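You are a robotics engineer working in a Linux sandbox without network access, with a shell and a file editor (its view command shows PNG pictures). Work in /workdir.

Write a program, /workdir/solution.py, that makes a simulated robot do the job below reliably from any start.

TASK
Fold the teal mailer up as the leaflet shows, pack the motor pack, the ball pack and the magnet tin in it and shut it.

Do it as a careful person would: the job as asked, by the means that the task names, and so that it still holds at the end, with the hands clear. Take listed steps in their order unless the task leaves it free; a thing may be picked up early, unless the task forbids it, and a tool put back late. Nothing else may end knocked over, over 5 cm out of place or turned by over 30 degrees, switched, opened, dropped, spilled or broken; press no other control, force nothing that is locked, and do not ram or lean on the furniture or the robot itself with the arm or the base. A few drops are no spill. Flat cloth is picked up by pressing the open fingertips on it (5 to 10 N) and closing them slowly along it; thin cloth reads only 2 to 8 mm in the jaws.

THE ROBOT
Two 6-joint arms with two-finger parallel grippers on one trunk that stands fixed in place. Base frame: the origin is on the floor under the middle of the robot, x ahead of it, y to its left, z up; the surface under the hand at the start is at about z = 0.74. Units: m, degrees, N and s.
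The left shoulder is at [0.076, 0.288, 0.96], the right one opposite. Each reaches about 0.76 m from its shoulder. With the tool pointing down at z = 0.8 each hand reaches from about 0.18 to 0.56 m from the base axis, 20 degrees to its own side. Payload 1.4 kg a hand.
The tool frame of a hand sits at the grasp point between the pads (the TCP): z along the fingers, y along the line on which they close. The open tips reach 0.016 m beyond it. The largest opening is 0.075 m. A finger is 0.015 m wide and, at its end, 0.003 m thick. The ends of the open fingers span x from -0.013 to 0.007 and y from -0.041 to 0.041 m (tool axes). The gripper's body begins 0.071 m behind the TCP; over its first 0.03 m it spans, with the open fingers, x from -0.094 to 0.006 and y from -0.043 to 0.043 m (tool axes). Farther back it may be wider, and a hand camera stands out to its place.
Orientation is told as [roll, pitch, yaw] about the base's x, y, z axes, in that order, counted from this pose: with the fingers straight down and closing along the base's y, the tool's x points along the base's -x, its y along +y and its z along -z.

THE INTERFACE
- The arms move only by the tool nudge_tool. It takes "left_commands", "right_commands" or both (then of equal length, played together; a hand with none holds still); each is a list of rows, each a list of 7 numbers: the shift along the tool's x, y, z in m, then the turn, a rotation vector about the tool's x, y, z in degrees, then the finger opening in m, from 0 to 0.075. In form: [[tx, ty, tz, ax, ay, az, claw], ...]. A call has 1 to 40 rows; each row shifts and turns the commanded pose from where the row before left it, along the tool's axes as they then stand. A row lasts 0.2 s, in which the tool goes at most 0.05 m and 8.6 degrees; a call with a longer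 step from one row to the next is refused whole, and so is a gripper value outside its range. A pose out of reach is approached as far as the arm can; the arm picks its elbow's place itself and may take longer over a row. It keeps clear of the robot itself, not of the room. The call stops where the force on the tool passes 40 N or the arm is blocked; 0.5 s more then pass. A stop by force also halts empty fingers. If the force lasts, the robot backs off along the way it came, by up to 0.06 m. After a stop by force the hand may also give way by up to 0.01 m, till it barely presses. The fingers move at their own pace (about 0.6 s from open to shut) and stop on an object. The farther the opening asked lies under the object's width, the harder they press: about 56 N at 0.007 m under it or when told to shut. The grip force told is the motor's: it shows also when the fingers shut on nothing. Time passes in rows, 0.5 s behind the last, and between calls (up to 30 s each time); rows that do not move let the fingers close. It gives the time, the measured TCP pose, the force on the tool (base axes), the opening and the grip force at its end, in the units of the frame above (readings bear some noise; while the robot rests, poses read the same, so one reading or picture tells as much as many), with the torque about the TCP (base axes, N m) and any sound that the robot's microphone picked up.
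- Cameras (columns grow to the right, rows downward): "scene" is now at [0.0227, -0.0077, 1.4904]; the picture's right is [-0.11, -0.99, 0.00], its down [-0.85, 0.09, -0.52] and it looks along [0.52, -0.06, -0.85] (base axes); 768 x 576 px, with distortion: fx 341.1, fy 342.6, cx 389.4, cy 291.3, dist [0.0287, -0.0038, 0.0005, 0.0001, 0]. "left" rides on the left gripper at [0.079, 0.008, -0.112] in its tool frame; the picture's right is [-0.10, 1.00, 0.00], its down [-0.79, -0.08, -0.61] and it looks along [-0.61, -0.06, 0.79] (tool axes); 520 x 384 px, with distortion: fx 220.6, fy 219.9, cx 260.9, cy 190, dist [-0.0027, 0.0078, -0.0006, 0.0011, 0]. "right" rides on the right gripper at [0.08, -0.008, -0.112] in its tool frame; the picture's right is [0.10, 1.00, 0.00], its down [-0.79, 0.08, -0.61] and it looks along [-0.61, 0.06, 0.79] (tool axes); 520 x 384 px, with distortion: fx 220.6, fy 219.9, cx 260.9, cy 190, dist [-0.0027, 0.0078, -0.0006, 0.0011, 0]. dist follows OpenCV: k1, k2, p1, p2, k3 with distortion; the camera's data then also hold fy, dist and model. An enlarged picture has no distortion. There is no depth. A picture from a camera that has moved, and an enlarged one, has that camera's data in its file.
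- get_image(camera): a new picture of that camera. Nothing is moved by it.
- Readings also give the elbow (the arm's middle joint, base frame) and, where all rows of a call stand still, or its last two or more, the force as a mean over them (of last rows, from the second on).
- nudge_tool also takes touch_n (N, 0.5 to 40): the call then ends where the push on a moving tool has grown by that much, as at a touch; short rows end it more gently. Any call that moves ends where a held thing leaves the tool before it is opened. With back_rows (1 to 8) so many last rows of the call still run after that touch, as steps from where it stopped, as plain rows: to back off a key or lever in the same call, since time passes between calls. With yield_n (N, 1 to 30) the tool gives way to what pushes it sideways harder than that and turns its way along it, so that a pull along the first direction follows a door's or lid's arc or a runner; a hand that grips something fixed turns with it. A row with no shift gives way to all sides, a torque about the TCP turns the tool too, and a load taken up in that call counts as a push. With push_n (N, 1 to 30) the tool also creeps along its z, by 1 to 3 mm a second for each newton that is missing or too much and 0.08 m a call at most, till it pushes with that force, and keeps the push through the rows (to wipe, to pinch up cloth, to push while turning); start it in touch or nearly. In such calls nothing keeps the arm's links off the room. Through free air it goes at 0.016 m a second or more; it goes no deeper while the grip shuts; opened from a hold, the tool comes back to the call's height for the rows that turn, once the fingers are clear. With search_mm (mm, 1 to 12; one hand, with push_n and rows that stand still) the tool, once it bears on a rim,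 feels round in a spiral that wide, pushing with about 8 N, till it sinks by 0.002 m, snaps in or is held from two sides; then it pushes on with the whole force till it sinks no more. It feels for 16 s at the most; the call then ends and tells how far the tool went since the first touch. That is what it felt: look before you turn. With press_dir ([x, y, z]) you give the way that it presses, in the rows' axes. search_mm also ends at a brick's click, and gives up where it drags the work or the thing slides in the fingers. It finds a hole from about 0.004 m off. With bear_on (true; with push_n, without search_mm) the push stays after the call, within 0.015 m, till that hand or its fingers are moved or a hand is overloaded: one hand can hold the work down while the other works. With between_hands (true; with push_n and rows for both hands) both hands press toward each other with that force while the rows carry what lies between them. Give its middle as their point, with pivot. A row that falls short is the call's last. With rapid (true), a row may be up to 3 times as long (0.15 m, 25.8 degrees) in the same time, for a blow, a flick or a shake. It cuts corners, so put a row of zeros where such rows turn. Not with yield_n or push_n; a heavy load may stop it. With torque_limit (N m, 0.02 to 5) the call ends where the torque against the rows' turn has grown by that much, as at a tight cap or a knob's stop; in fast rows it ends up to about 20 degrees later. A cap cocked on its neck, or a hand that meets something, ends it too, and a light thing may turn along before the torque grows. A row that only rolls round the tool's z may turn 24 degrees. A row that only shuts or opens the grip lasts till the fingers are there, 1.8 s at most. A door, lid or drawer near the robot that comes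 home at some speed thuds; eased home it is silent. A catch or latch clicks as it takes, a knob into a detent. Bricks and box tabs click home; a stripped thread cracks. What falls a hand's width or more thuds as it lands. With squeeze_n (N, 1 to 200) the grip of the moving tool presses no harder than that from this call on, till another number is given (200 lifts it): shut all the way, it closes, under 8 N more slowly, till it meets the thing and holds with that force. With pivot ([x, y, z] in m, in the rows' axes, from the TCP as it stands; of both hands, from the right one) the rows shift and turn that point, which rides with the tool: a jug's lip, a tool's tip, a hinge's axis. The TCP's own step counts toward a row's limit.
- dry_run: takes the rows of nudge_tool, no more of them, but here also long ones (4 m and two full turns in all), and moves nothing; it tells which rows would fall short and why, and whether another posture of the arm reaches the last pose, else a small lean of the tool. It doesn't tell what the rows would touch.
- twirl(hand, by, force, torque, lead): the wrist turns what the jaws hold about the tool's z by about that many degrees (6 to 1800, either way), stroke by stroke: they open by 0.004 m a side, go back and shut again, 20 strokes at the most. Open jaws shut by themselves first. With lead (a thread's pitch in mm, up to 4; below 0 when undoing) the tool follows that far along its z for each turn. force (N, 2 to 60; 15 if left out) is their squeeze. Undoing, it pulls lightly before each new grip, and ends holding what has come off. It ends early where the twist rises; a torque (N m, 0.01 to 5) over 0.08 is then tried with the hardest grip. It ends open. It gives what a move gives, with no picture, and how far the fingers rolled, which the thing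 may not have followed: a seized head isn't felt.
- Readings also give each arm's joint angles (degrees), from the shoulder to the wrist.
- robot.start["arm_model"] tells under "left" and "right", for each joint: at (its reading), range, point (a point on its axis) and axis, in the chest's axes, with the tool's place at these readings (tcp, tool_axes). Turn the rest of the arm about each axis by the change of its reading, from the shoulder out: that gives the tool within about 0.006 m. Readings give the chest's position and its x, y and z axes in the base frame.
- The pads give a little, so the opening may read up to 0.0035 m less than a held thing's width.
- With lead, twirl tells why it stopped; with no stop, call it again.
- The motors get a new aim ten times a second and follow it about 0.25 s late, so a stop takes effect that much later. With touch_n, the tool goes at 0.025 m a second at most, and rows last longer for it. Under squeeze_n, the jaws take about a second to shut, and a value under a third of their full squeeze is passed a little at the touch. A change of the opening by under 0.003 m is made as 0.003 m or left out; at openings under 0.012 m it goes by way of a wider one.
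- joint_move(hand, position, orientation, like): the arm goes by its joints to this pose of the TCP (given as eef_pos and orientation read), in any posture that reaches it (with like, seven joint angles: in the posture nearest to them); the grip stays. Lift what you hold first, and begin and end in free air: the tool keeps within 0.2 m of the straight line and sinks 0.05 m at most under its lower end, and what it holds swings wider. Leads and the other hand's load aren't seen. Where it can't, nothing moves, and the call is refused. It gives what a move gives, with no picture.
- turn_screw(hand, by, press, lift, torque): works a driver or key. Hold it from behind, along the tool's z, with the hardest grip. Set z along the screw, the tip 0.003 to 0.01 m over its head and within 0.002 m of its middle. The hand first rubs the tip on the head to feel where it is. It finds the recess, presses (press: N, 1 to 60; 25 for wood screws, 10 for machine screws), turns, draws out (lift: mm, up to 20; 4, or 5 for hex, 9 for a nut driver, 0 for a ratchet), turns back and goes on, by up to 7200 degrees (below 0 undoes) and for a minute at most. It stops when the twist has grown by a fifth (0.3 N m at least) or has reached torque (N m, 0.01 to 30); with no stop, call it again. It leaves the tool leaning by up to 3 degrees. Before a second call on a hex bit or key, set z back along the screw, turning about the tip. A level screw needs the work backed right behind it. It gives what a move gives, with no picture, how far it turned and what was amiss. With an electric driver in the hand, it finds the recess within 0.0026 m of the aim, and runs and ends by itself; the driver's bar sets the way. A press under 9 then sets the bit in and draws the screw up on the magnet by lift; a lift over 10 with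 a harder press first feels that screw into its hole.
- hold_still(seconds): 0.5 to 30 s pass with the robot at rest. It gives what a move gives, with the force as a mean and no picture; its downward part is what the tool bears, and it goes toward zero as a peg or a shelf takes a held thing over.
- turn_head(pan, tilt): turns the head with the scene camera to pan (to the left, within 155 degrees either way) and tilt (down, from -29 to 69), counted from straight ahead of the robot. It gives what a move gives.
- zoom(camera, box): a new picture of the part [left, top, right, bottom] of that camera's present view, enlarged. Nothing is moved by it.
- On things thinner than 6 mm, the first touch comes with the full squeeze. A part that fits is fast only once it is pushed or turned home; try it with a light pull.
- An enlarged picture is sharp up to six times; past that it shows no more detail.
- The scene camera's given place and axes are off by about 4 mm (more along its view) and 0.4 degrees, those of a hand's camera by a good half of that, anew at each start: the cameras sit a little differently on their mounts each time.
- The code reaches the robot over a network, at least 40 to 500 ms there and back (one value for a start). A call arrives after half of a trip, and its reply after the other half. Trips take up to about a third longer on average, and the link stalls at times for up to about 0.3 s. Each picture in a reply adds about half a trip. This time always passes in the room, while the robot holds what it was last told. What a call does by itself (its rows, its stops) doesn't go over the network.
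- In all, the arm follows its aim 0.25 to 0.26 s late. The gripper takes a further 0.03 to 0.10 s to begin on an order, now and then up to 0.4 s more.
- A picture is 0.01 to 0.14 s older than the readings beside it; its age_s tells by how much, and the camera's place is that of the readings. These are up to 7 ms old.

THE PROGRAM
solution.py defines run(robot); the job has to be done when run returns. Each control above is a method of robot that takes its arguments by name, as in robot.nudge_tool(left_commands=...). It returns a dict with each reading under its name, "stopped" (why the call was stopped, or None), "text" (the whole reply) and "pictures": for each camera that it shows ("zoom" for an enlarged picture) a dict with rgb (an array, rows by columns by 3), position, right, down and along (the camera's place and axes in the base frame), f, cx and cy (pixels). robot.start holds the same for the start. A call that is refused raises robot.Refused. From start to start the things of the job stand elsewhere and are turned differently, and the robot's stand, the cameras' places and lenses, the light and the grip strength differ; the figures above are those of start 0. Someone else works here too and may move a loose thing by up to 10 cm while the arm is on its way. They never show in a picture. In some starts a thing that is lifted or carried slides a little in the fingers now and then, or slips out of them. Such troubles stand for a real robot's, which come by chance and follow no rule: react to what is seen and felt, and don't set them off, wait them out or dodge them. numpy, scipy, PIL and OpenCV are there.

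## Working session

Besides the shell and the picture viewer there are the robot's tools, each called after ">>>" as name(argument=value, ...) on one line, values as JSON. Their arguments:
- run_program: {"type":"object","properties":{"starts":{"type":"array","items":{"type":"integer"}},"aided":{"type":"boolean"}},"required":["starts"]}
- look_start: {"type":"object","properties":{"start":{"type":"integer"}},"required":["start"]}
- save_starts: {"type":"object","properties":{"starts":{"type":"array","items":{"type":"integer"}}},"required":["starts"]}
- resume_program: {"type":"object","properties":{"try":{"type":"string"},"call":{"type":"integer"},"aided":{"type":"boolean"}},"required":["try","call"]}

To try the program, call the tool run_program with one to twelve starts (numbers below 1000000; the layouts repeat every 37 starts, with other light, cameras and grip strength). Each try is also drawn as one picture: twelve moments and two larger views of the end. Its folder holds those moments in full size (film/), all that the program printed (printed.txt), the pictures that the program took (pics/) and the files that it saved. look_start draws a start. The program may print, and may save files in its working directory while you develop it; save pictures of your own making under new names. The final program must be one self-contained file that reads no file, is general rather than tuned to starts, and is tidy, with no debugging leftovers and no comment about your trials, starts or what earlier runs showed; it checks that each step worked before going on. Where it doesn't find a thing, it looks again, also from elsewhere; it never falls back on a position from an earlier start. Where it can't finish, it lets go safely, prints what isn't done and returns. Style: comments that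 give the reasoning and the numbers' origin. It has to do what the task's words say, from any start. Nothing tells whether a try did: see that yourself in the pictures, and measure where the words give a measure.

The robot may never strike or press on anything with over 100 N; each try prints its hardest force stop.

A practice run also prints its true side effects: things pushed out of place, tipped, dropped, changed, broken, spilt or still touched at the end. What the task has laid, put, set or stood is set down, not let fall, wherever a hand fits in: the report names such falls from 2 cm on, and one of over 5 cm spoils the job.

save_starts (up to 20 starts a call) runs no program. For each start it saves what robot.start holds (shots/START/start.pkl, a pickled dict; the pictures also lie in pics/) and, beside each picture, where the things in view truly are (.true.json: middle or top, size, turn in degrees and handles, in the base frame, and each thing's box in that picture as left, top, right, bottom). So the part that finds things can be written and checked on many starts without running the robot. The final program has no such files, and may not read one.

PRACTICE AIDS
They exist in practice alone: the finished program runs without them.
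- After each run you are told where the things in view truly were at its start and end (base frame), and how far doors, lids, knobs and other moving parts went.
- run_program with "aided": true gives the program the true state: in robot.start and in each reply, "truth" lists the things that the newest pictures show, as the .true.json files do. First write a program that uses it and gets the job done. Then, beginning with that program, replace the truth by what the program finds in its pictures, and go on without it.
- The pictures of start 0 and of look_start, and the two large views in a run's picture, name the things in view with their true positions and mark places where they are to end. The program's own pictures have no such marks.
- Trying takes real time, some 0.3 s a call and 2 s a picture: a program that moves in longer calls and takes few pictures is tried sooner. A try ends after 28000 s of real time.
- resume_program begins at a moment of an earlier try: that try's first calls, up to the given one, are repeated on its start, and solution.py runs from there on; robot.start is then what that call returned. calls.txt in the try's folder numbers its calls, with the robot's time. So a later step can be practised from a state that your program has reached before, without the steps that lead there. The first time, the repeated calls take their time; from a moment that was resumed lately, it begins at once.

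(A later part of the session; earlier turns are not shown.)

```bash
cd /workdir; ls runs/082_start49 | grep -v state | head; grep -rIl "leant" runs/*/ --include=*.txt --include=*.json 2>/dev/null | head; cat dev/dry.py | head -60
```

```text
calls.txt
film
film.png
log.txt
pics
printed.txt
solution.py
runs/057_start19/printed.txt
runs/063_start0/log.txt
runs/065_start8/log.txt
runs/076_start39/log.txt
"""Runs the program on a perfect kinematic robot with faked perception: reach errors, body clearances, low parts."""
import sys,json,traceback
exec(open('/workdir/dev/design.py').read())
TABLE_X={0:302,1:292,2:200,3:250,4:306,5:198,6:204,7:190,8:246,9:252,10:294,11:298,12:202,13:294,14:302,15:184,16:244,17:254,18:250,19:198}
log=[]; ARM={}; LOW=[]
def move(rig,plans,carrying=False,**o):
    f=sys._getframe(1)
    while f.f_code.co_name in('go','jaws','idle','park','aside','set_down'): f=f.f_back
    line='%s:%d'%(f.f_code.co_name,f.f_lineno)
    for h,ways in plans.items():
        for w in ways:
            try: t=rig.track(h,[w])
            except Trouble: log.append('%s %s UNREACH %s'%(line,h,w.T[:3,3].round())); raise
            q=rig.posture[h]; lim=rig.arms[h].limits; m=np.minimum(q-lim[:,0],lim[:,1]-q); b=bodyclear(*skel(h,q,w.gap))
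            if m.min()<5 or b[0]<5 or q[2]>160: log.append('%s %s J%d %.0f q%s body %.0f %s'%(line,h,m.argmin()+1,m.min(),q.round().astype(int),*b))
            if not line.startswith(('pick','pack','move_aside')):
                P=place(w.T,handpts(w.gap)); LOW.append(P[P[:,2]<24])
            if carrying: J.carried=w.T
            o=OTHER[h]
            if o not in plans:
                (A,a),(C,c)=skel(h,q,w.gap),skel(o,rig.posture[o],rig.goal[o].gap); D=np.linalg.norm(A[:,None]-C,axis=2)-RAD[a][:,None]-RAD[c]; i,j=np.unravel_index(D.argmin(),D.shape)
                k=(line,h); ARM[k]=min(ARM.get(k,(999,)),(round(D.min()),PARTS[a[i]]+'-'+PARTS[c[j]]))
Rig.move=move; Rig.jump=lambda s,h,T:None; Rig.rest=lambda s,t=.5:None; Rig.where=lambda s,h:s.goal[h].T if h in s.goal else s.arms[h].read(s.reply); Rig.felt=lambda s,h:s.goal[h].force
Rig.opening=lambda s,h:max(s.goal[h].gap,J.width) if h in s.goal else 75
class Dry(Job):
    width=2.2
    def look(s,unsure={}): pass
    def roll_side(s,h): super().roll_side(h); s.rig.clicks+=2
    def fold_ear(s,*a): super().fold_ear(*a); s.folds['back']=81
    def straighten_back(s): super().straighten_back(); s.folds['back']=89
    def find_flat(s): s.box=s.flat_place()
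    def catch_edge(s): super().catch_edge(); s.folds['bottom']=7
    def pick(s,thing,*a): s.width=s.seen[thing].width; s.now=thing; s.old=s.seen[thing]; print('   pick',thing.name,s.old.place.round(),*a) if V else 0; return super().pick(thing,*a)
    def find_things(s):
        if s.width>3:
            T=s.carried; s.width=2.2
            if s.latched and abs(T[1,3])<100: s.packed[s.now]=Seen(T[:2,3],0,s.old.width,0)
            else: s.seen[s.now]=Seen(T[:2,3],np.degrees(np.arctan2(T[1,0],T[0,0]))%180,s.old.width,0); s.moves.append('%s%s'%(s.now.name[:2],T[:2,3].round().astype(int)))
    def recover(s): log.append('TROUBLE'); raise StopIteration
find_thing=lambda v,t:J.seen[t]; Eyes.whole=lambda s,c:None
V=len(sys.argv)==2; seen={}
for i in map(int,sys.argv[1:] or range(20)):
    class Fake: Refused=KeyboardInterrupt; start=pickle.load(open(f'/workdir/shots/{i}/start.pkl','rb'))
    J=Dry(Fake()); th={}; J.moves=[]
    for c in ('left','right','scene'): th.update({t['name']:t for t in json.load(open(f'/workdir/shots/{i}/pics/000_{c}.true.json'))['things']})
    m=th['teal mailer']; J.box=on_table(m['centre'][0]*1000,m['centre'][1]*1000,m['yaw']+90); J.table_edge=TABLE_X[i]; J.far_limit=TABLE_X[i]+435
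    J.seen={t:Seen(np.array(th[t.name]['centre'][:2])*1000,th[t.name]['yaw']%180,t.size[1],0) for t in THINGS if t.name in th}
    J.packed={t:Seen(np.array([385.,-t.slot]),0,t.size[1],0) for t in THINGS if t.name not in th}
    log.clear(); J.park()
    try: J.work()
    except StopIteration: pass
    except Trouble as e: log.append('FAIL %s'%e)
    print(i,'x_c %.0f'%J.flat_place()[0,3],*J.moves,*[l for l in log if l.startswith(('TROUBLE','FAIL'))])
    for l in log: seen.setdefault(tuple(l.split()[:3]),[]).append((i,l))
for k,v in seen.items():
    if k[0] not in('TROUBLE','FAIL'): print(len(v),sorted({i for i,_ in v}),v[len(v)//2][1])
P=place(inv(STAND),np.concatenate(LOW)); P=P[np.abs(P[:,0])>225]; print('low parts beyond the flaps',np.abs(P[:,0]).max(),P[:,1].min(),P[:,1].max())
print('arms',{k:v for k,v in ARM.items() if v[0]<45})
```

```bash
cd /workdir; wc -l src/*.py; cat src/z_run.py; cat src/j_job.py
```

```text
  160 src/a_geo.py
   44 src/b_card.py
  160 src/c_see.py
  116 src/c_track.py
   70 src/c_u_things.py
  169 src/d_rig.py
   89 src/e_cal.py
  179 src/f_ways.py
  232 src/g_bench.py
  313 src/h_fold.py
  190 src/i_pack.py
   87 src/j_job.py
   13 src/z_run.py
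 1822 total


def run(robot):
    job = Job(robot)
    try:
        job.work()
        print('The mailer is folded, packed and shut.')
    except Trouble as trouble:
        print(f'Gave up: {trouble}. Not done: {", ".join(job.undone())}.')
        try:
            job.clear_hands()
        except (Trouble, robot.Refused) as trouble:
            print(f'The hands are not parked: {trouble}')


SHUT = 86.   # the lid's crease alone springs back to about 55 degrees; only the tuck in its place keeps it past this


class Job(Packer):
    unsure = False   # whether the last step went wrong

    def next_step(self):
        """What the state of the work calls for: its name, how often it may be tried, a method and its arguments."""
        folds = self.folds
        if self.table_edge is None:
            return 'calibrate', 4, self.begin
        if self.unsure:
            return 'take stock', 14, self.recover
        if folds['back'] < 20:
            if folds['bottom'] < 3 and not self.presser:
                if self.in_the_way():
                    return 'clear the table', 8, self.move_aside, self.in_the_way()[0]
                shift, turned = apart(self.box, self.flat_place())
                if shift > 7 or turned > 2:
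                    return 'lay the mailer straight', 6, self.drag
            if folds['bottom'] < 35:
                return 'raise the bottom', 8, self.raise_bottom
            return 'fold the front wall', 3, self.fold_front
        for wall, method in (('back', self.stand_back), ('front', self.stand_front)):
            if folds[wall] < UPRIGHT and max(folds[f'{hand} {wall} ear'] for hand in HANDS) < 20:
                return f'stand the {wall} wall up', 3, method
        shift, turned = apart(self.box, STAND)
        if (shift > 25 or turned > 8) and folds['lid'] < 20 and not self.holder:
            return 'set the mailer in place', 6, self.set_in_place
        for hand in ('right', 'left'):
            for wall in ('back', 'front'):
                if hand not in self.latched and folds[f'{hand} {wall} ear'] < UPRIGHT:
                    return f'fold the {hand} {wall} ear in', 5, self.fold_ear, hand, wall
        if folds['back'] < UPRIGHT + 1 and not self.latched:
            return 'straighten the back wall', 4, self.straighten_back
        for hand in HANDS:
            if hand not in self.latched:
                return f'fold the {hand} side', 4, self.fold_side, hand
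        if folds['lid'] < 20:
            if self.holder and len(self.packed) < len(THINGS):
                return 'find the things', 6, self.survey
            for thing in THINGS:
                if thing not in self.packed:
                    return f'pack the {thing.name}', 6, self.pack, thing
        for hand in ('right', 'left'):
            if folds[hand + ' wing'] < UPRIGHT:
                return f'fold the {hand} wing in', 3, self.fold_wing, hand
        if folds['tuck'] < 20:
            return 'crease the tuck', 3, self.crease_tuck
        if folds['lid'] < SHUT:
            return 'shut the lid', 3, self.shut
        return None

    def begin(self):
        self.calibrate()
        self.find_things()
        self.unsure = False

    def recover(self):
        """After a step that went wrong nothing is taken for granted."""
        self.clear_hands()
        if self.folds['back'] < 20 and self.folds['bottom'] < 3:
            self.find_flat()
        self.look_anew()
        if self.folds['lid'] < 20:
            self.find_things()
        self.unsure = False

    def undone(self):
        """What of the task is not done."""
        return (['fold the mailer up'] * (len(self.latched) < 2) + [f'pack the {thing.name}' for thing in THINGS if thing not in self.packed]
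                + ['shut the lid'] * bool(self.folds['lid'] < SHUT))

    def work(self):
        tries = Counter()
        while (step := self.next_step()) is not None:
            name, limit, method, *arguments = step
            tries[name] += 1
            if tries[name] > limit:
                raise Trouble(f'could not {name}')
            try:
                method(*arguments)
            except (Trouble, self.rig.robot.Refused) as trouble:
                print(f'Trying to {name}: {trouble}')
                self.unsure = True
```

```bash
cd /workdir; cat src/e_cal.py; cat src/g_bench.py
```

```text
SIDE = {'left': -1, 'right': 1}
PARKED = frame(stance(10, 0, 300), (380, -70, 210))   # right hand, in the frame of BENCH: clear of the scene camera's view
BENCH = on_table(370, 0, 0)

# Stances and tip places of the right hand, in the frame of BENCH, that between them move every joint widely.
SURVEY = [((60, 350, 310), (180, 70, 80)), ((0, 0, 50), (130, 80, 80)), ((0, 0, 60), (120, -40, 70)),
          ((70, 300, 350), (80, 90, 100)), ((60, 270, 300), (190, 0, 110)), ((70, 310, 210), (20, 30, 130)),
          ((50, 30, 230), (110, 30, 90))]

# Spreads of the unknowns, from what the robot's description says of its errors (mm and degrees).
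ARM_SPREAD = [2.] * 6 + [4, 4, 3, .7, .7, .7] + [2.5] * 3 + [.35] * 3
SCENE_SPREAD = [4, 4, 7, .5, .5, .5]


class Eyes:
    """The cameras, and the calibration that ties them and the arms to the table."""

    def __init__(self, rig):
        self.rig, self.robot = rig, rig.robot
        self.scene = View(self.robot.start['pictures']['scene'])
        self.scene_error = np.zeros(6)
        self.forget()

    def forget(self):
        self.sightings, self.blanks = [], []

    def camera_pose(self, camera, told, q, x):
        """Where a camera truly is for these errors x of its own."""
        if camera == 'scene':
            return told @ twist(x)
        return self.rig.arms[camera].tip(q, x) @ self.rig.mount[camera] @ twist(x[12:])

    def errors(self, camera):
        return self.scene_error if camera == 'scene' else self.rig.arms[camera].error

    def placed(self, view, camera):
        view.camera, view.q = camera, None
        if camera != 'scene':
            view.q = self.rig.arms[camera].solve(view.told @ inv(self.rig.mount[camera]), self.rig.joints(camera), margin=-2)[0]
        view.pose = self.camera_pose(camera, view.told, view.q, self.errors(camera))
        return view

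    def whole(self, camera):
        return self.placed(View(self.robot.get_image(camera=camera)['pictures'][camera]), camera)

    def close_up(self, points, margin=25):
        """The part of the scene camera's view that holds these points and a margin (mm), enlarged."""
        u = self.placed(self.scene, 'scene').pixels(points)
        size = np.array(self.scene.rgb.shape[1::-1])
        half = size * np.clip(((np.ptp(u, axis=0) / 2 + .45 * margin) / size).max(), 1 / 12, .5)
        middle = np.clip((u.min(0) + u.max(0)) / 2, half, size - half)
        box = np.r_[middle - half, middle + half].round().astype(int).tolist()
        return self.placed(View(self.robot.zoom(camera='scene', box=box)['pictures']['zoom']), 'scene')

    def note(self, view, reaches):
        """Adds a view of the blank, as it lies now, to the calibration."""
        found = sight_blank(view, inv(on_table(*self.blanks[-1])) @ view.pose, reaches)
        if found is not None:
            self.sightings.append((view, len(self.blanks) - 1, *found))
        return found is not None

    def adjust(self):
        """Fits the errors of both arms and of the scene camera, and the blank's places, to all sightings."""
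        part = {'left': slice(0, 18), 'right': slice(18, 36), 'scene': slice(36, 42)}
        x = np.r_[self.errors('left'), self.errors('right'), self.scene_error, np.ravel(self.blanks)]
        prior = 1 / np.r_[ARM_SPREAD, ARM_SPREAD, SCENE_SPREAD, np.full(len(x) - 42, np.inf)] ** 2

        def misfit(sighting, x):
            view, k, pose, root = sighting
            model = inv(on_table(*x[42 + 3 * k:45 + 3 * k])) @ self.camera_pose(view.camera, view.told, view.q, x[part[view.camera]])
            return root @ np.r_[model[:3, 3] - pose[:3, 3], np.radians(rotvec(model[:3, :3] @ pose[:3, :3].T)) * ARM_LENGTH]

        for turn_no in range(6):
            H, g, sizes = np.diag(prior), -prior * x, []
            for sighting in self.sightings:
                used = np.r_[np.arange(42)[part[sighting[0].camera]], 42 + 3 * sighting[1] + np.arange(3)]
                r, J = misfit(sighting, x), np.zeros((6, len(x)))
                for i in used:
                    J[:, i] = (misfit(sighting, x + .01 * np.eye(len(x))[i]) - r) / .01
                sizes.append(np.linalg.norm(r))
                weight = 1 / (1 + (sizes[-1] / 6) ** 2) if turn_no > 1 else 1.   # a wrong sighting must not spoil the rest
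                H, g = H + weight * J.T @ J, g - weight * J.T @ r
            x = x + np.linalg.solve(H, g)
        self.scene_error, self.blanks = x[part['scene']], list(x[42:].reshape(-1, 3))
        for hand in HANDS:
            self.rig.arms[hand].error = x[part[hand]]
        return np.array(sizes)


OTHER = {'left': 'right', 'right': 'left'}
STAND = on_table(385, 0, 0)                         # where both arms reach all round the standing box
IDLE = frame(stance(25, 0, 300), (270, -10, 190))   # beside the box, where the hand hides none of it
FRONT_GRIP = pinch((34, -82), 136)                  # halfway up the front wall, the wrist clear of the tuck
ON_BACK = at(leaning(39, 19, -4), (-5, 90, CARD), CORNER)
ON_FLAP = at(stance(35, 0, 0), (192, 30, CARD), CORNER)


def parked(hand, gap=0.):
    return Way(PARKED, gap).seen_from(BENCH, hand == 'left')


class Bench:
    """What is known of the mailer, how that is kept up to date, and the holds on it."""

    def __init__(self, robot):
        self.rig = Rig(robot)
        self.eyes = Eyes(self.rig)
        self.box = BENCH
        self.folds = {name: 0. for name in PANELS}
        self.tabs = {}         # for each side flap that has been rolled over its ears: how many tabs have clicked
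        self.latched = set()   # sides whose tabs are home
        self.presser = None    # the hand that presses the blank on the table
        self.holder = None     # the hand that pinches the front wall
        self.table_edge = self.far_limit = None

    def go(self, plans, base=None, **options):
        """Moves the hands along ways in the box's frame."""
        base = self.box if base is None else base
        self.rig.move({hand: [way.seen_from(base, hand == 'left') for way in ways] for hand, ways in plans.items()}, **options)

    def own(self, hand, T):
        """A frame on the table as that hand's ways have it: in the box's frame, mirrored for the left one."""
        T = inv(self.box) @ T
        return mirrored(T) if hand == 'left' else T

    def folds_for(self, hand):
        """The folds as that hand's ways have them: its own side is called right."""
        return {**self.folds, **{name.replace(hand, 'right'): angle for name, angle in self.folds.items() if hand in name}}

    def aside(self, hands, T, base):
        self.go({hand: [Way(T)] for hand in hands}, base)
        for hand in self.rig.adrift.intersection(hands):
            self.rig.jump(hand, self.rig.goal[hand].T)

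    def idle(self, hand):
        self.aside([hand], IDLE, self.box)

    def park(self):
        self.aside(HANDS, PARKED, BENCH)

    def blocks(self):
        """What the hands have to keep clear of: the robot and, once it stands, the box."""
        return ROBOT + standing(self.box) * bool(self.latched)

    def route(self, hand, start, end):
        """The ways from the frame start to the way end: straight, or round by a place farther out if the hand would
        brush the lid."""
        def ease(frames):
            return min(clearance(T, self.blocks()) if T is not None else -99 for A, B in zip(frames, frames[1:]) for T in self.rig.passing(hand, A, B))

        def wider(T, by):
            return [frame(p=-SIDE[hand] * by * EY) @ T] if by else []

        enough = min(ease([start, start]), ease([end.T, end.T]), 12) - 2
        detours = [wider(start, first) + wider(end.T, last) for last in (0, 70, 140) for first in (0, 70, 140)]
        detour = [] if ease([start, end.T]) > enough else max(detours, key=lambda via: min(ease([start, *via, end.T]), enough))
        return [Way(T, end.gap, pace=end.pace) for T in detour] + [end]

    def go_round(self, hand, way):
        self.rig.move({hand: self.route(hand, self.rig.goal[hand].T, way)})

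    def card_points(self):
        frames = self.box @ np.array(list(panel_frames(self.folds).values()))
        return np.einsum('nij,nj->ni', frames[OWNER, :3, :3], RIM[:, 0]) + frames[OWNER, :3, 3]

    def find_flat(self):
        """Finds the flat blank wherever it lies, and adds the view to the calibration."""
        self.box, score = find_card(self.eyes.whole('scene'), {}, (400, 0), range(-180, 180, 3))
        self.eyes.blanks.append(table_pose(self.box))
        if score < .6 or not self.eyes.note(self.eyes.close_up(self.card_points()), (20, 14, 8, 5, 3, 2, 2)):
            self.eyes.blanks.pop()
            raise Trouble('the flat mailer is not to be seen')
        self.eyes.adjust()
        self.box = on_table(*self.eyes.blanks[-1])

    def calibrate(self):
        """The arms stand degrees off their readings, so both hand cameras look at the blank from many postures."""
        for hand in HANDS:
            self.rig.jump(hand, parked(hand).T)
        self.eyes.forget()
        self.find_flat()
        for angles, point in SURVEY:
            self.go({hand: [Way(frame(stance(*angles), point), 75)] for hand in HANDS}, base=BENCH)
            self.rig.rest()
            for hand in HANDS:
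                self.eyes.note(self.eyes.whole(hand), (30, 30, 20, 20, 12, 8, 5, 3, 2, 2))
        self.park()
        fitting = Counter(view.camera for (view, *_), size in zip(self.eyes.sightings, self.eyes.adjust()) if size < 9)
        before = on_table(*self.eyes.blanks[-1])
        self.find_flat()
        if max(apart(before, self.box)) > 1.5:
            raise Trouble('the mailer has been moved meanwhile')
        if min(fitting[hand] for hand in HANDS) < 4:
            raise Trouble('a hand camera has seen too little of the mailer')
        self.table_edge, self.far_limit = table_limits(self.eyes.whole('scene'), self.box)

    def loose(self):
        """The creases that can still move."""
        flat = self.folds['back'] < 20
        return [name for name in PANELS if name != ('back' if flat else 'bottom')
                and ('wing' in name or name.split()[0] not in (self.tabs if 'ear' in name else self.latched))]

    def fitted(self, edges, box, unsure):
        """The best fit near a guess; unsure gives the ranges of the creases that may be anywhere."""
        spreads = {name: 1. if name.endswith(('top', 'inner')) else 4. for name in self.loose()}
        fits = []
        for reaches in ((16, 12, 8, 5), ())[:1 + bool(unsure)]:   # either the place or the angles are settled first
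            pose, folds = edges.fit(box, self.folds, spreads, reaches)
            for name, (low, high) in unsure.items():
                folds[name] = edges.scan(pose, folds, name, low, high)
            pose, folds = edges.fit(pose, folds, spreads, (8, 6, 4, 2, 2))
            found, due = edges.support(pose, folds)
            fits.append((found - .5 * max(due, 100), pose, folds))
        return max(fits, key=lambda fit: fit[0])

    def look(self, unsure={}):
        """Measures the box's place and its folds; the hands may hide part of it."""
        if self.folds['back'] > 60 and not self.latched:   # any push may have set the free back wall back
            unsure = {'back': (60, 105), **unsure}
        edges = Edges(self.eyes.close_up(self.card_points()))
        score, box, folds = self.fitted(edges, self.box, unsure)
        if score < 0:
            raise Trouble('the mailer is not as it was expected')
        self.box, self.folds = box, folds
        return edges

    def look_anew(self):
        """With the hands parked: finds the box wherever it is, with any crease at any angle."""
        view = self.eyes.whole('scene')
        for _ in range(2):   # the silhouette of what stands up changes with the place
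            x, y, yaw = table_pose(self.box)
            self.box, _ = find_card(view, self.folds, (x, y), np.arange(yaw - 45, yaw + 46, 3))
        self.look({name: (-40 if 'ear' in name else -6, 112) for name in self.loose()})

    def press_on(self, hand, T, gap):
        """That hand's fingertips hold the blank down, with as much force as the arm gives steadily."""
        if self.presser != hand:
            self.let_go()
            self.presser = hand
            self.go({hand: pressing(T, 10, gap)})
            T = frame(p=-self.rig.FLEX * self.rig.felt(hand)[2] * EZ) @ self.own(hand, self.rig.where(hand))
            self.go({hand: ramp(T, gap, -12 * EZ, -19 * EZ)})

    def hold_front(self, hand, grip=FRONT_GRIP, stand=STAND):
        """That hand pinches the front wall, takes the box to its stand, and presses it on the table."""
        if self.holder != hand:
            self.let_go()
            self.look()
            T = panel_frames(self.folds)['front'] @ grip
            self.holder = hand
            self.go({hand: [withdrawn(Way(T, 24), 85), Way(T, 24, pace=20), Way(T, 0)]})
            if not 1 < self.rig.opening(hand) < 6:
                raise Trouble('the front wall is not between the fingers')
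            self.box = stand
            self.go({hand: [Way(frame(p=.5 * EZ) @ T, pace=8)]})
            self.folds['front'] = 90.
            T = panel_frames(self.folds)['front'] @ grip
            self.go({hand: [Way(T)] + ramp(T, 0, 0 * EZ, -12 * EZ)})
            self.look()

    def set_in_place(self):
        """Takes the box back to its stand, by the hand that reaches it; with steeper fingers if it lies askew."""
        def ease(option):
            hand, grip = option
            way = Way(panel_frames(self.folds)['front'] @ grip)
            frames = [way.seen_from(box, hand == 'left').T for way in (way, withdrawn(way, 85)) for box in (self.box, STAND)]
            return min(5, *(min(self.rig.comfort(hand, T), clearance(T, ROBOT)) for T in frames))

        grips = [FRONT_GRIP] + [pinch((34, -82), bearing) for bearing in (120, 105)]
        hand, grip = max(((hand, grip) for grip in grips for hand in HANDS), key=ease)
        self.hold_front(hand, grip)
        if grip is not FRONT_GRIP:
            self.let_go()

    def let_go(self):
        """Ends whatever hold there is, and takes that hand aside."""
        if self.presser:
            goal = self.rig.goal[self.presser]
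            self.rig.move({self.presser: lifting(goal.T, -goal.force[2], goal.gap)})
            self.idle(self.presser)
        if self.holder:
            self.rig.move({self.holder: [Way(self.rig.where(self.holder))]})
            self.rig.jaws(self.holder, 24)
            self.rig.move({self.holder: [withdrawn(self.rig.goal[self.holder], 85)]})
            self.idle(self.holder)
        self.presser = self.holder = None

    def back_out(self, hand):
        """Opens the jaws if they grip, draws the hand back along its fingers and takes it to its own side."""
        squeezing = self.rig.reply[hand + '_grasp_force'] > 1 and self.rig.opening(hand) > 1
        gap = min(self.rig.opening(hand) + 18 * squeezing, 75)
        self.rig.adopt(hand, self.rig.goal[hand].gap)
        self.rig.jaws(hand, gap)
        T = self.own(hand, self.rig.goal[hand].T)
        if T[0, 3] < 260 or T[2, 3] < 120:
            for by in (80, 50, 25) if T[2, 3] < 170 else (30, 0):
                out = withdrawn(Way(T, gap), by)
                if self.rig.comfort(hand, out.seen_from(self.box, hand == 'left').T) > 0:
                    break
            x, y, z = out.T[:3, 3]
            self.go({hand: [out]})
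            if x < 240:
                self.go({hand: [Way(frame(IDLE[:3, :3], (240, np.clip(y, -60, 60), np.clip(z, 130, 210))), gap)]})
        self.go_round(hand, parked(hand, gap))

    def clear_hands(self):
        """Backs both hands out of whatever they were at, the one that holds the card last, and parks them."""
        waiting = sorted(HANDS, key=lambda hand: hand in (self.presser, self.holder))
        self.presser = self.holder = None
        for _ in range(6):   # one hand may be in the other's way
            hand = waiting.pop(0)
            try:
                self.back_out(hand)
            except Trouble:
                waiting.append(hand)
            if not waiting:
                break
        for hand in HANDS:
            self.rig.jump(hand, parked(hand).T)
```

```bash
cd /workdir; cat src/a_geo.py src/b_card.py src/c_see.py
```

```text
"""Folds the teal mailer up, packs the two packs and the tin in it, and shuts it.

The order is the leaflet's: front and back wall up, their ears in, each side flap up and over the ears till its tabs
click; then the things go in; then the lid's wings and its tuck are folded and the lid is shut.

The card is modelled as panels hinged on creases. After every step that model is fitted to a picture, and the next step
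is chosen from the measured angles, so that a step that fell short is simply due again. The arms are soft and stand
degrees off their readings: they are first calibrated on the flat blank, and are then made to push by aiming each joint
past its place by the torque that the push needs.

Lengths are in mm, angles in degrees, forces in N. Frames are 4 x 4 matrices in the base's axes, with z = 0 on the
table; a hand's frame is that of its fingertips.
"""
import re
from collections import Counter, namedtuple

import cv2
import numpy as np
from scipy.ndimage import map_coordinates
from scipy.optimize import least_squares
from scipy.spatial.transform import Rotation

EX, EY, EZ = np.eye(3)
HANDS = ('left', 'right')
DOWN = np.diag([-1., 1., -1.])   # tool axes at roll = pitch = yaw = 0
TIP = 16.                        # the fingertips end this far beyond the TCP
TABLE = 740.                     # height of the table top in the base frame


def unit(v):
    v = np.asarray(v, float)
    return v / np.linalg.norm(v)


def sind(a):
    return np.sin(np.radians(a))


def cosd(a):
    return np.cos(np.radians(a))


def turn(rotvec):
    """Rotation matrix of a rotation vector in degrees."""
    return cv2.Rodrigues(np.radians(np.asarray(rotvec, float)))[0]


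def rotvec(R):
    return np.degrees(Rotation.from_matrix(R).as_rotvec())


def frame(R=np.eye(3), p=(0, 0, 0)):
    T = np.eye(4)
    T[:3, :3], T[:3, 3] = R, p
    return T


def hinge(axis, point, angle):
    R = turn(np.asarray(axis, float) * angle)
    return frame(R, point - R @ point)


def twist(x):
    """Frame of three shifts and a rotation vector."""
    return frame(turn(x[3:]), x[:3])


def inv(T):
    return frame(T[:3, :3].T, -T[:3, :3].T @ T[:3, 3])


def place(T, points):
    return np.asarray(points, float) @ T[:3, :3].T + T[:3, 3]


def between(A, B, t):
    return frame(turn(rotvec(B[:3, :3] @ A[:3, :3].T) * t) @ A[:3, :3], A[:3, 3] + (B[:3, 3] - A[:3, 3]) * t)


def apart(A, B):
    """Distance and angle between two frames."""
    return np.linalg.norm(B[:3, 3] - A[:3, 3]), np.linalg.norm(rotvec(B[:3, :3] @ A[:3, :3].T))


def stance(lean, toward, camera):
    """Tool axes in the box's frame: fingers down with the camera at one bearing, then the hand leant over toward
    another. Bearings count from the box's X: 0 is right, 90 away from the robot, 270 toward it."""
    x = np.array([cosd(camera), sind(camera), 0])
    return turn(lean * np.array([-sind(toward), cosd(toward), 0])) @ np.c_[x, np.cross(-EZ, x), -EZ]


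def mirrored(T):
    """The other hand's frame for the same work on the other side of the box."""
    return np.diag([-1., 1, 1, 1]) @ T @ np.diag([1., -1, 1, 1])


class Arm:
    """Kinematics of one arm. Its frames are those of the fingertips, in mm, with z = 0 on the table."""
    JOINTS = [0, 1, 3, 4, 5, 6]   # the third of the seven joints is fixed

    def __init__(self, start, name):
        model, chest = start['arm_model'][name], np.array(start['chest position']) * 1000 - TABLE * EZ
        self.name = name
        self.at = np.array(model['at'])[self.JOINTS]
        self.limits = np.array(model['range'])[self.JOINTS]
        self.points = np.array(model['point'])[self.JOINTS] * 1000 + chest
        self.axes = np.array([unit(model['axis'][j]) for j in self.JOINTS])
        R = Rotation.from_matrix(np.array(model['tool_axes']).T).as_matrix()
        self.tool = frame(R, np.array(model['tcp']) * 1000 + chest + TIP * R[:, 2])
        self.error = np.zeros(18)   # joint offsets, shoulder mount, camera mount

    def links(self, q, error=None):
        """Frames that carry each link from the model's posture to q; with error, as the arm truly stands."""
        T = np.eye(4)
        if error is not None:
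            q = q + error[:6]
            T = frame(p=self.points[0]) @ twist(error[6:12]) @ frame(p=-self.points[0])
        out = []
        for axis, point, angle in zip(self.axes, self.points, q - self.at):
            T = T @ hinge(axis, point, angle)
            out.append(T)
        return np.array(out)

    def tip(self, q, error=None):
        return self.links(q, error)[-1] @ self.tool

    def jacobian(self, q, error=None):
        """Tip frame, and its shift (mm) and turn (degrees) per degree of each joint."""
        L = self.links(q, error)
        T = L[-1] @ self.tool
        axes = np.einsum('nij,nj->ni', L[:, :3, :3], self.axes)
        points = np.einsum('nij,nj->ni', L[:, :3, :3], self.points) + L[:, :3, 3]
        return T, np.r_[np.radians(np.cross(axes, T[:3, 3] - points)).T, axes.T]

    def solve(self, goal, q, error=None, margin=1.):
        """Joint angles near q for a tip frame, and what is left of the way (mm; a degree counts as 3)."""
        weight = np.array([1, 1, 1, 3, 3, 3.])
        for _ in range(40):
            T, J = self.jacobian(q, error)
            miss = np.r_[goal[:3, 3] - T[:3, 3], rotvec(goal[:3, :3] @ T[:3, :3].T)] * weight
            if np.linalg.norm(miss) < .05:
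                break
            J = J * weight[:, None]
            step = np.linalg.solve(J.T @ J + .02 * np.eye(6), J.T @ miss)
            q = np.clip(q + step * min(1, 20 / np.abs(step).max()), self.limits[:, 0] + margin, self.limits[:, 1] - margin)
        return q, np.linalg.norm(miss)

    def joints(self, reply):
        return np.array(reply[self.name + '_joint angles'])[self.JOINTS]

    def read(self, reply):
        """Tip frame as the motors tell it."""
        R = Rotation.from_euler('xyz', reply[self.name + '_orientation'], degrees=True).as_matrix() @ DOWN
        return frame(R, np.array(reply[self.name + '_eef_pos']) * 1000 - TABLE * EZ + TIP * R[:, 2])


def row(A, B, gap):
    """The nudge_tool row that takes the commanded tip frame from A to B."""
    D = frame(p=TIP * EZ) @ inv(A) @ B @ frame(p=-TIP * EZ)
    return [*(D[:3, 3] / 1000).tolist(), *rotvec(D[:3, :3]).tolist(), float(np.clip(gap / 1000, 0, .075))]


# The blank, measured flat in pictures of it: mm from the middle of its bottom, X to the right, Y away from the
# robot. Each panel has its parent, the axis and a point of its crease, and its outline; a fold upward is positive.
# Bottom and back wall both count their angle from the table, about the crease between them.
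CARD = 3.


def both_sides(half):
    return half + [(-x, y) for x, y in reversed(half) if x]


def blank_panels():
    ear = [(95, 57.4), (140.6, 57.4), (144.6, 61), (144.6, 98.6), (120.2, 113), (95, 114.4)]
    wing = [(86.4, 120), (96, 121.2), (104.8, 124.8), (113.4, 130.6), (121, 138), (131, 150.4), (140.5, 164.5),
            (140.5, 195.4), (86.4, 214.9)]
    notch = [(0, -105.8), (6.2, -107.4), (9.8, -111.4), (11.4, -116.7)]
    tuck = [(82, 222), (82, 256.5), (80.6, 264.2), (76, 271.2), (68.6, 276.3), (60, 278)]
    panels = {'bottom': (None, -EX, (0, 54), both_sides([(98.3, -54), (98.3, 54)])),
              'front': ('bottom', -EX, (0, -54), both_sides(notch + [(95, -116.7), (95, -54)])),
              'back': (None, EX, (0, 54), both_sides([(95, 54), (95, 117)])),
              'lid': ('back', EX, (0, 117), both_sides([(87, 117), (87, 222)])),
              'tuck': ('lid', EX, (0, 222), both_sides(tuck))}
    for side, s in (('left', -1), ('right', 1)):
        for name, parent, x, outline in (
                ('front ear', 'front', 95, [(x, -y) for x, y in ear]), ('back ear', 'back', 95, ear),
                ('wing', 'lid', 86.4, wing),
                ('outer', 'bottom', 98.3, [(98.3, -55.3), (161.4, -55.3), (161.4, 55.3), (98.3, 55.3)]),
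                ('top', side + ' outer', 161.4, [(161.4, -51.5), (168.1, -51.3), (168.1, 51.3), (161.4, 51.5)]),
                ('inner', side + ' top', 168.1, [(168.1, -51.3), (228.7, -47.8), (228.7, 47.8), (168.1, 51.3)])):
            panels[f'{side} {name}'] = (parent, -s * EY, (s * x, 0), [(s * u, v) for u, v in outline])
    return {name: (parent, axis, np.array([*point, CARD / 2]), np.array(outline, float))
            for name, (parent, axis, point, outline) in panels.items()}


PANELS = blank_panels()


def panel_frames(folds):
    """Where each panel stands in the box's frame when the creases have these angles."""
    frames = {}
    for name, (parent, axis, point, _) in PANELS.items():
        frames[name] = frames.get(parent, np.eye(4)) @ hinge(axis, point, folds.get(name, 0.))
    return frames


class View:
    """A picture with its camera; pose has the picture's right, its down and the line of sight as axes."""

    def __init__(self, picture):
        self.rgb, self.lens = picture['rgb'], picture
        R = Rotation.from_matrix(np.c_[picture['right'], picture['down'], picture['along']]).as_matrix()
        self.told = frame(R, np.array(picture['position']) * 1000 - TABLE * EZ)
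        self.pose = self.told

    def pixels(self, points, pose=None):
        pose = self.pose if pose is None else pose
        local = (np.asarray(points, float) - pose[:3, 3]) @ pose[:3, :3]
        depth = np.maximum(local[..., 2], 1.)
        x, y = local[..., 0] / depth, local[..., 1] / depth
        if self.lens.get('dist') is not None:
            k1, k2, p1, p2, _ = self.lens['dist']
            r = np.minimum(x * x + y * y, 4)   # the polynomial holds only inside the picture
            g = 1 + k1 * r + k2 * r * r
            x, y = x * g + 2 * p1 * x * y + p2 * (r + 2 * x * x), y * g + p1 * (r + 2 * y * y) + 2 * p2 * x * y
        return np.stack([x * self.lens['f'] + self.lens['cx'], y * self.lens.get('fy', self.lens['f']) + self.lens['cy']], -1)

    def inside(self, u, border=3):
        return (u > border).all(-1) & (u < np.array(self.rgb.shape[1::-1]) - 1 - border).all(-1)

    def on_plane(self, u, z):
        """Roughly where a pixel lies at height z; the lens's distortion is left out."""
        ray = self.pose[:3, :3] @ [(u[0] - self.lens['cx']) / self.lens['f'], (u[1] - self.lens['cy']) / self.lens['f'], 1]
        return self.pose[:3, 3] + ray * (z - self.pose[2, 3]) / min(ray[2], -.05)

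    def from_above(self, xs, ys, z):
        """The picture laid out on a level plane: rows go with xs, columns with ys."""
        x, y = np.meshgrid(xs, ys, indexing='ij')
        u = self.pixels(np.stack([x, y, np.full(x.shape, z)], -1)).astype(np.float32)
        return cv2.remap(self.rgb, u[..., 0], u[..., 1], cv2.INTER_LINEAR)


def tealness(rgb):
    """About 70 on the card, near 0 on its dark cut edges and on the robot, below 0 on wood."""
    rgb = rgb.astype(np.float32)
    return (rgb[..., 1] + rgb[..., 2]) / 2 - rgb[..., 0]


def on_table(x, y, yaw):
    """Frame of the box; at yaw 0 its front faces the robot."""
    return frame(turn(EZ * (yaw - 90)), (x, y, 0))


def table_pose(box):
    return np.array([box[0, 3], box[1, 3], np.degrees(np.arctan2(box[0, 0], -box[1, 0]))])


def rim_samples(outline, spacing):
    """Points along a polygon, with its direction and its outward normal there."""
    ahead = np.roll(outline, -1, 0)
    winding = np.sign(np.sum(outline[:, 0] * ahead[:, 1] - outline[:, 1] * ahead[:, 0]))
    rows = []
    for a, b in zip(outline, ahead):
        count = int(np.linalg.norm(b - a) / spacing)
        d = unit(b - a)
        rows += [[*(a + (b - a) * (i + .5) / count), 0, *d, 0, d[1] * winding, -d[0] * winding, 0] for i in range(count)]
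    return np.array(rows).reshape(-1, 3, 3)


def in_panel(name, points):
    """Which points, given in the flat blank's X and Y, lie in that panel."""
    a = PANELS[name][3]
    b = np.roll(a, -1, 0)
    x, y = points[..., :1], points[..., 1:2]
    rise = np.where(b[:, 1] == a[:, 1], 1e-9, b[:, 1] - a[:, 1])
    return (((a[:, 1] > y) != (b[:, 1] > y)) & (x < a[:, 0] + (y - a[:, 1]) * (b[:, 0] - a[:, 0]) / rise)).sum(-1) % 2 == 1


def flat_rim():
    """The flat blank's rim on its top face, and which of those samples belong to the four slots."""
    rim = np.concatenate([rim_samples(panel[3], 4) for panel in PANELS.values()])
    beyond = rim[:, 0] + 4 * rim[:, 2]
    tabs = (np.abs(rim[:, 0, 0]) > 228) & (np.abs(np.abs(rim[:, 0, 1]) - 28.5) < 13)
    rim = rim[~np.any([in_panel(name, beyond) for name in PANELS], 0) & ~tabs]
    slot = np.array([(-2.6, -11.6), (2.6, -11.6), (2.6, 11.6), (-2.6, 11.6)])
    slots = np.concatenate([rim_samples(slot + (x, y), 3) for x in (-91.6, 91.6) for y in (-28.4, 28.4)])
    samples = np.r_[rim, slots * [[1], [1], [-1]]]
    samples[:, 0, 2] = CARD
    return samples, np.arange(len(samples)) >= len(rim)


FLAT_RIM, IS_SLOT = flat_rim()
ARM_LENGTH = 150.   # in a camera's pose, a turn is weighed as the shift it makes this far away


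def find_card(view, folds, near, yaws):
    """The box's frame, by matching the card's silhouette on the table at each of these turns; and the share of it
    that is seen as teal. The silhouette is drawn as it would look at the place near."""
    cell, eye = 5., view.pose[:3, 3]
    xs, ys = np.arange(-100, 1050, cell), np.arange(-700, 700, cell)
    teal = (tealness(view.from_above(xs, ys, 0)) > 20).astype(np.float32)
    best = (-np.inf,)
    for yaw in yaws:
        shape = np.zeros((131, 131), np.uint8)
        for name, F in panel_frames(folds).items():
            outline = PANELS[name][3]
            rays = place(on_table(*near, yaw) @ F, np.c_[outline, np.full(len(outline), CARD)]) - eye
            corners = (eye - rays * eye[2] / rays[:, 2:])[:, :2] - near
            cv2.fillPoly(shape, [np.int32((corners[:, ::-1] / cell + 65) * 16)], 1, shift=4)
        border = cv2.dilate(shape, np.ones((7, 7), np.uint8)) - shape
        _, score, _, (j, i) = cv2.minMaxLoc(cv2.matchTemplate(teal, shape.astype(np.float32) - border, cv2.TM_CCORR))
        best = max(best, (score / shape.sum(), xs[i + 65], ys[j + 65], yaw))
    return on_table(*best[1:]), best[0]


def edge_offsets(image, u, normal, reach, level, blocked):
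    """How far from each pixel u, along its normal, the image falls most steeply, and whether it clearly does."""
    steps = np.arange(-reach - 1.5, reach + 1.6, .5)
    at = (u[:, None] + normal[:, None] * steps[:, None]).transpose(2, 0, 1)[::-1]
    values = map_coordinates(image, at, order=1, mode='nearest')
    fall = (values[:, :-4] - values[:, 4:]) * (map_coordinates(blocked, at[..., 2:-2], order=0, cval=1) == 0)
    steps = steps[2:-2]
    j = np.clip(np.argmax(fall * (1 - .3 * np.abs(steps) / reach), 1), 1, len(steps) - 2)
    before, peak, after = (fall[np.arange(len(j)), j + k] for k in (-1, 0, 1))
    offset = steps[j] + .5 * np.clip((before - after) / np.minimum(2 * (before - 2 * peak + after), -1e-6), -1, 1)
    return offset, (peak > .25 * level) & (before > 0) & (after > 0)


def nudged(pose, x):
    return frame(turn(np.degrees(x[3:] / ARM_LENGTH)) @ pose[:3, :3], pose[:3, 3] + x[:3])


def sight_blank(view, pose, reaches):
    """The camera's pose over the flat blank, refined from a guess by the blank's edges. Gives it with the square
    root of its information matrix, or None where too few edges fit."""
    teal = cv2.GaussianBlur(tealness(view.rgb), (0, 0), .7)
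    if (teal > 25).mean() < .02:
        return None
    level = np.median(teal[teal > 25])
    teal = np.clip(teal, 0, level)
    black = ((view.rgb.max(-1) < 95) & (teal < 12)).astype(np.uint8)   # the grippers; cut edges are too thin to count
    blocked = cv2.dilate(cv2.morphologyEx(black, cv2.MORPH_OPEN, np.ones((9, 9), np.uint8)), np.ones((9, 9), np.uint8))
    for reach in reaches:
        seen = view.inside(view.pixels(FLAT_RIM[:, 0], pose)) & ((FLAT_RIM[:, 0] - pose[:3, 3]) @ pose[:3, 2] > 20)
        points, along, outward = FLAT_RIM[seen & ~(IS_SLOT & (reach > 5))].transpose(1, 0, 2)
        if len(points) < 60:
            return None
        u = view.pixels(points, pose)
        normal = (view.pixels(points + .1 * along, pose) - u)[:, ::-1] * [1, -1]
        normal *= np.sign(np.sum(normal * (view.pixels(points + .1 * outward, pose) - u), 1))[:, None]
        normal /= np.linalg.norm(normal, axis=1)[:, None] + 1e-12
        offset, clear = edge_offsets(teal, u, normal, reach, level, blocked)
        J = np.stack([np.sum((view.pixels(points, nudged(pose, .01 * e)) - u) * normal, 1) / .01 for e in np.eye(6)], 1)
        weight = clear * 1.
        for _ in range(6):
            information = J.T @ (J * weight[:, None]) + np.eye(6) * (2 if reach > 5 else .01)
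            x = np.linalg.solve(information, J.T @ (weight * offset))
            weight = clear / (1 + ((offset - J @ x) / (reach / 4 + .1)) ** 2) ** 2
        pose = nudged(pose, x)
    if np.sum(weight > .25) < max(50, .4 * len(points)):
        return None
    # However sharp the fit, the arms follow their model only to about a third of a millimetre.
    spread = .6 * np.linalg.inv(information) + np.diag([.3] * 3 + [.25] * 3) ** 2
    return pose, np.linalg.cholesky(np.linalg.inv(spread)).T
```

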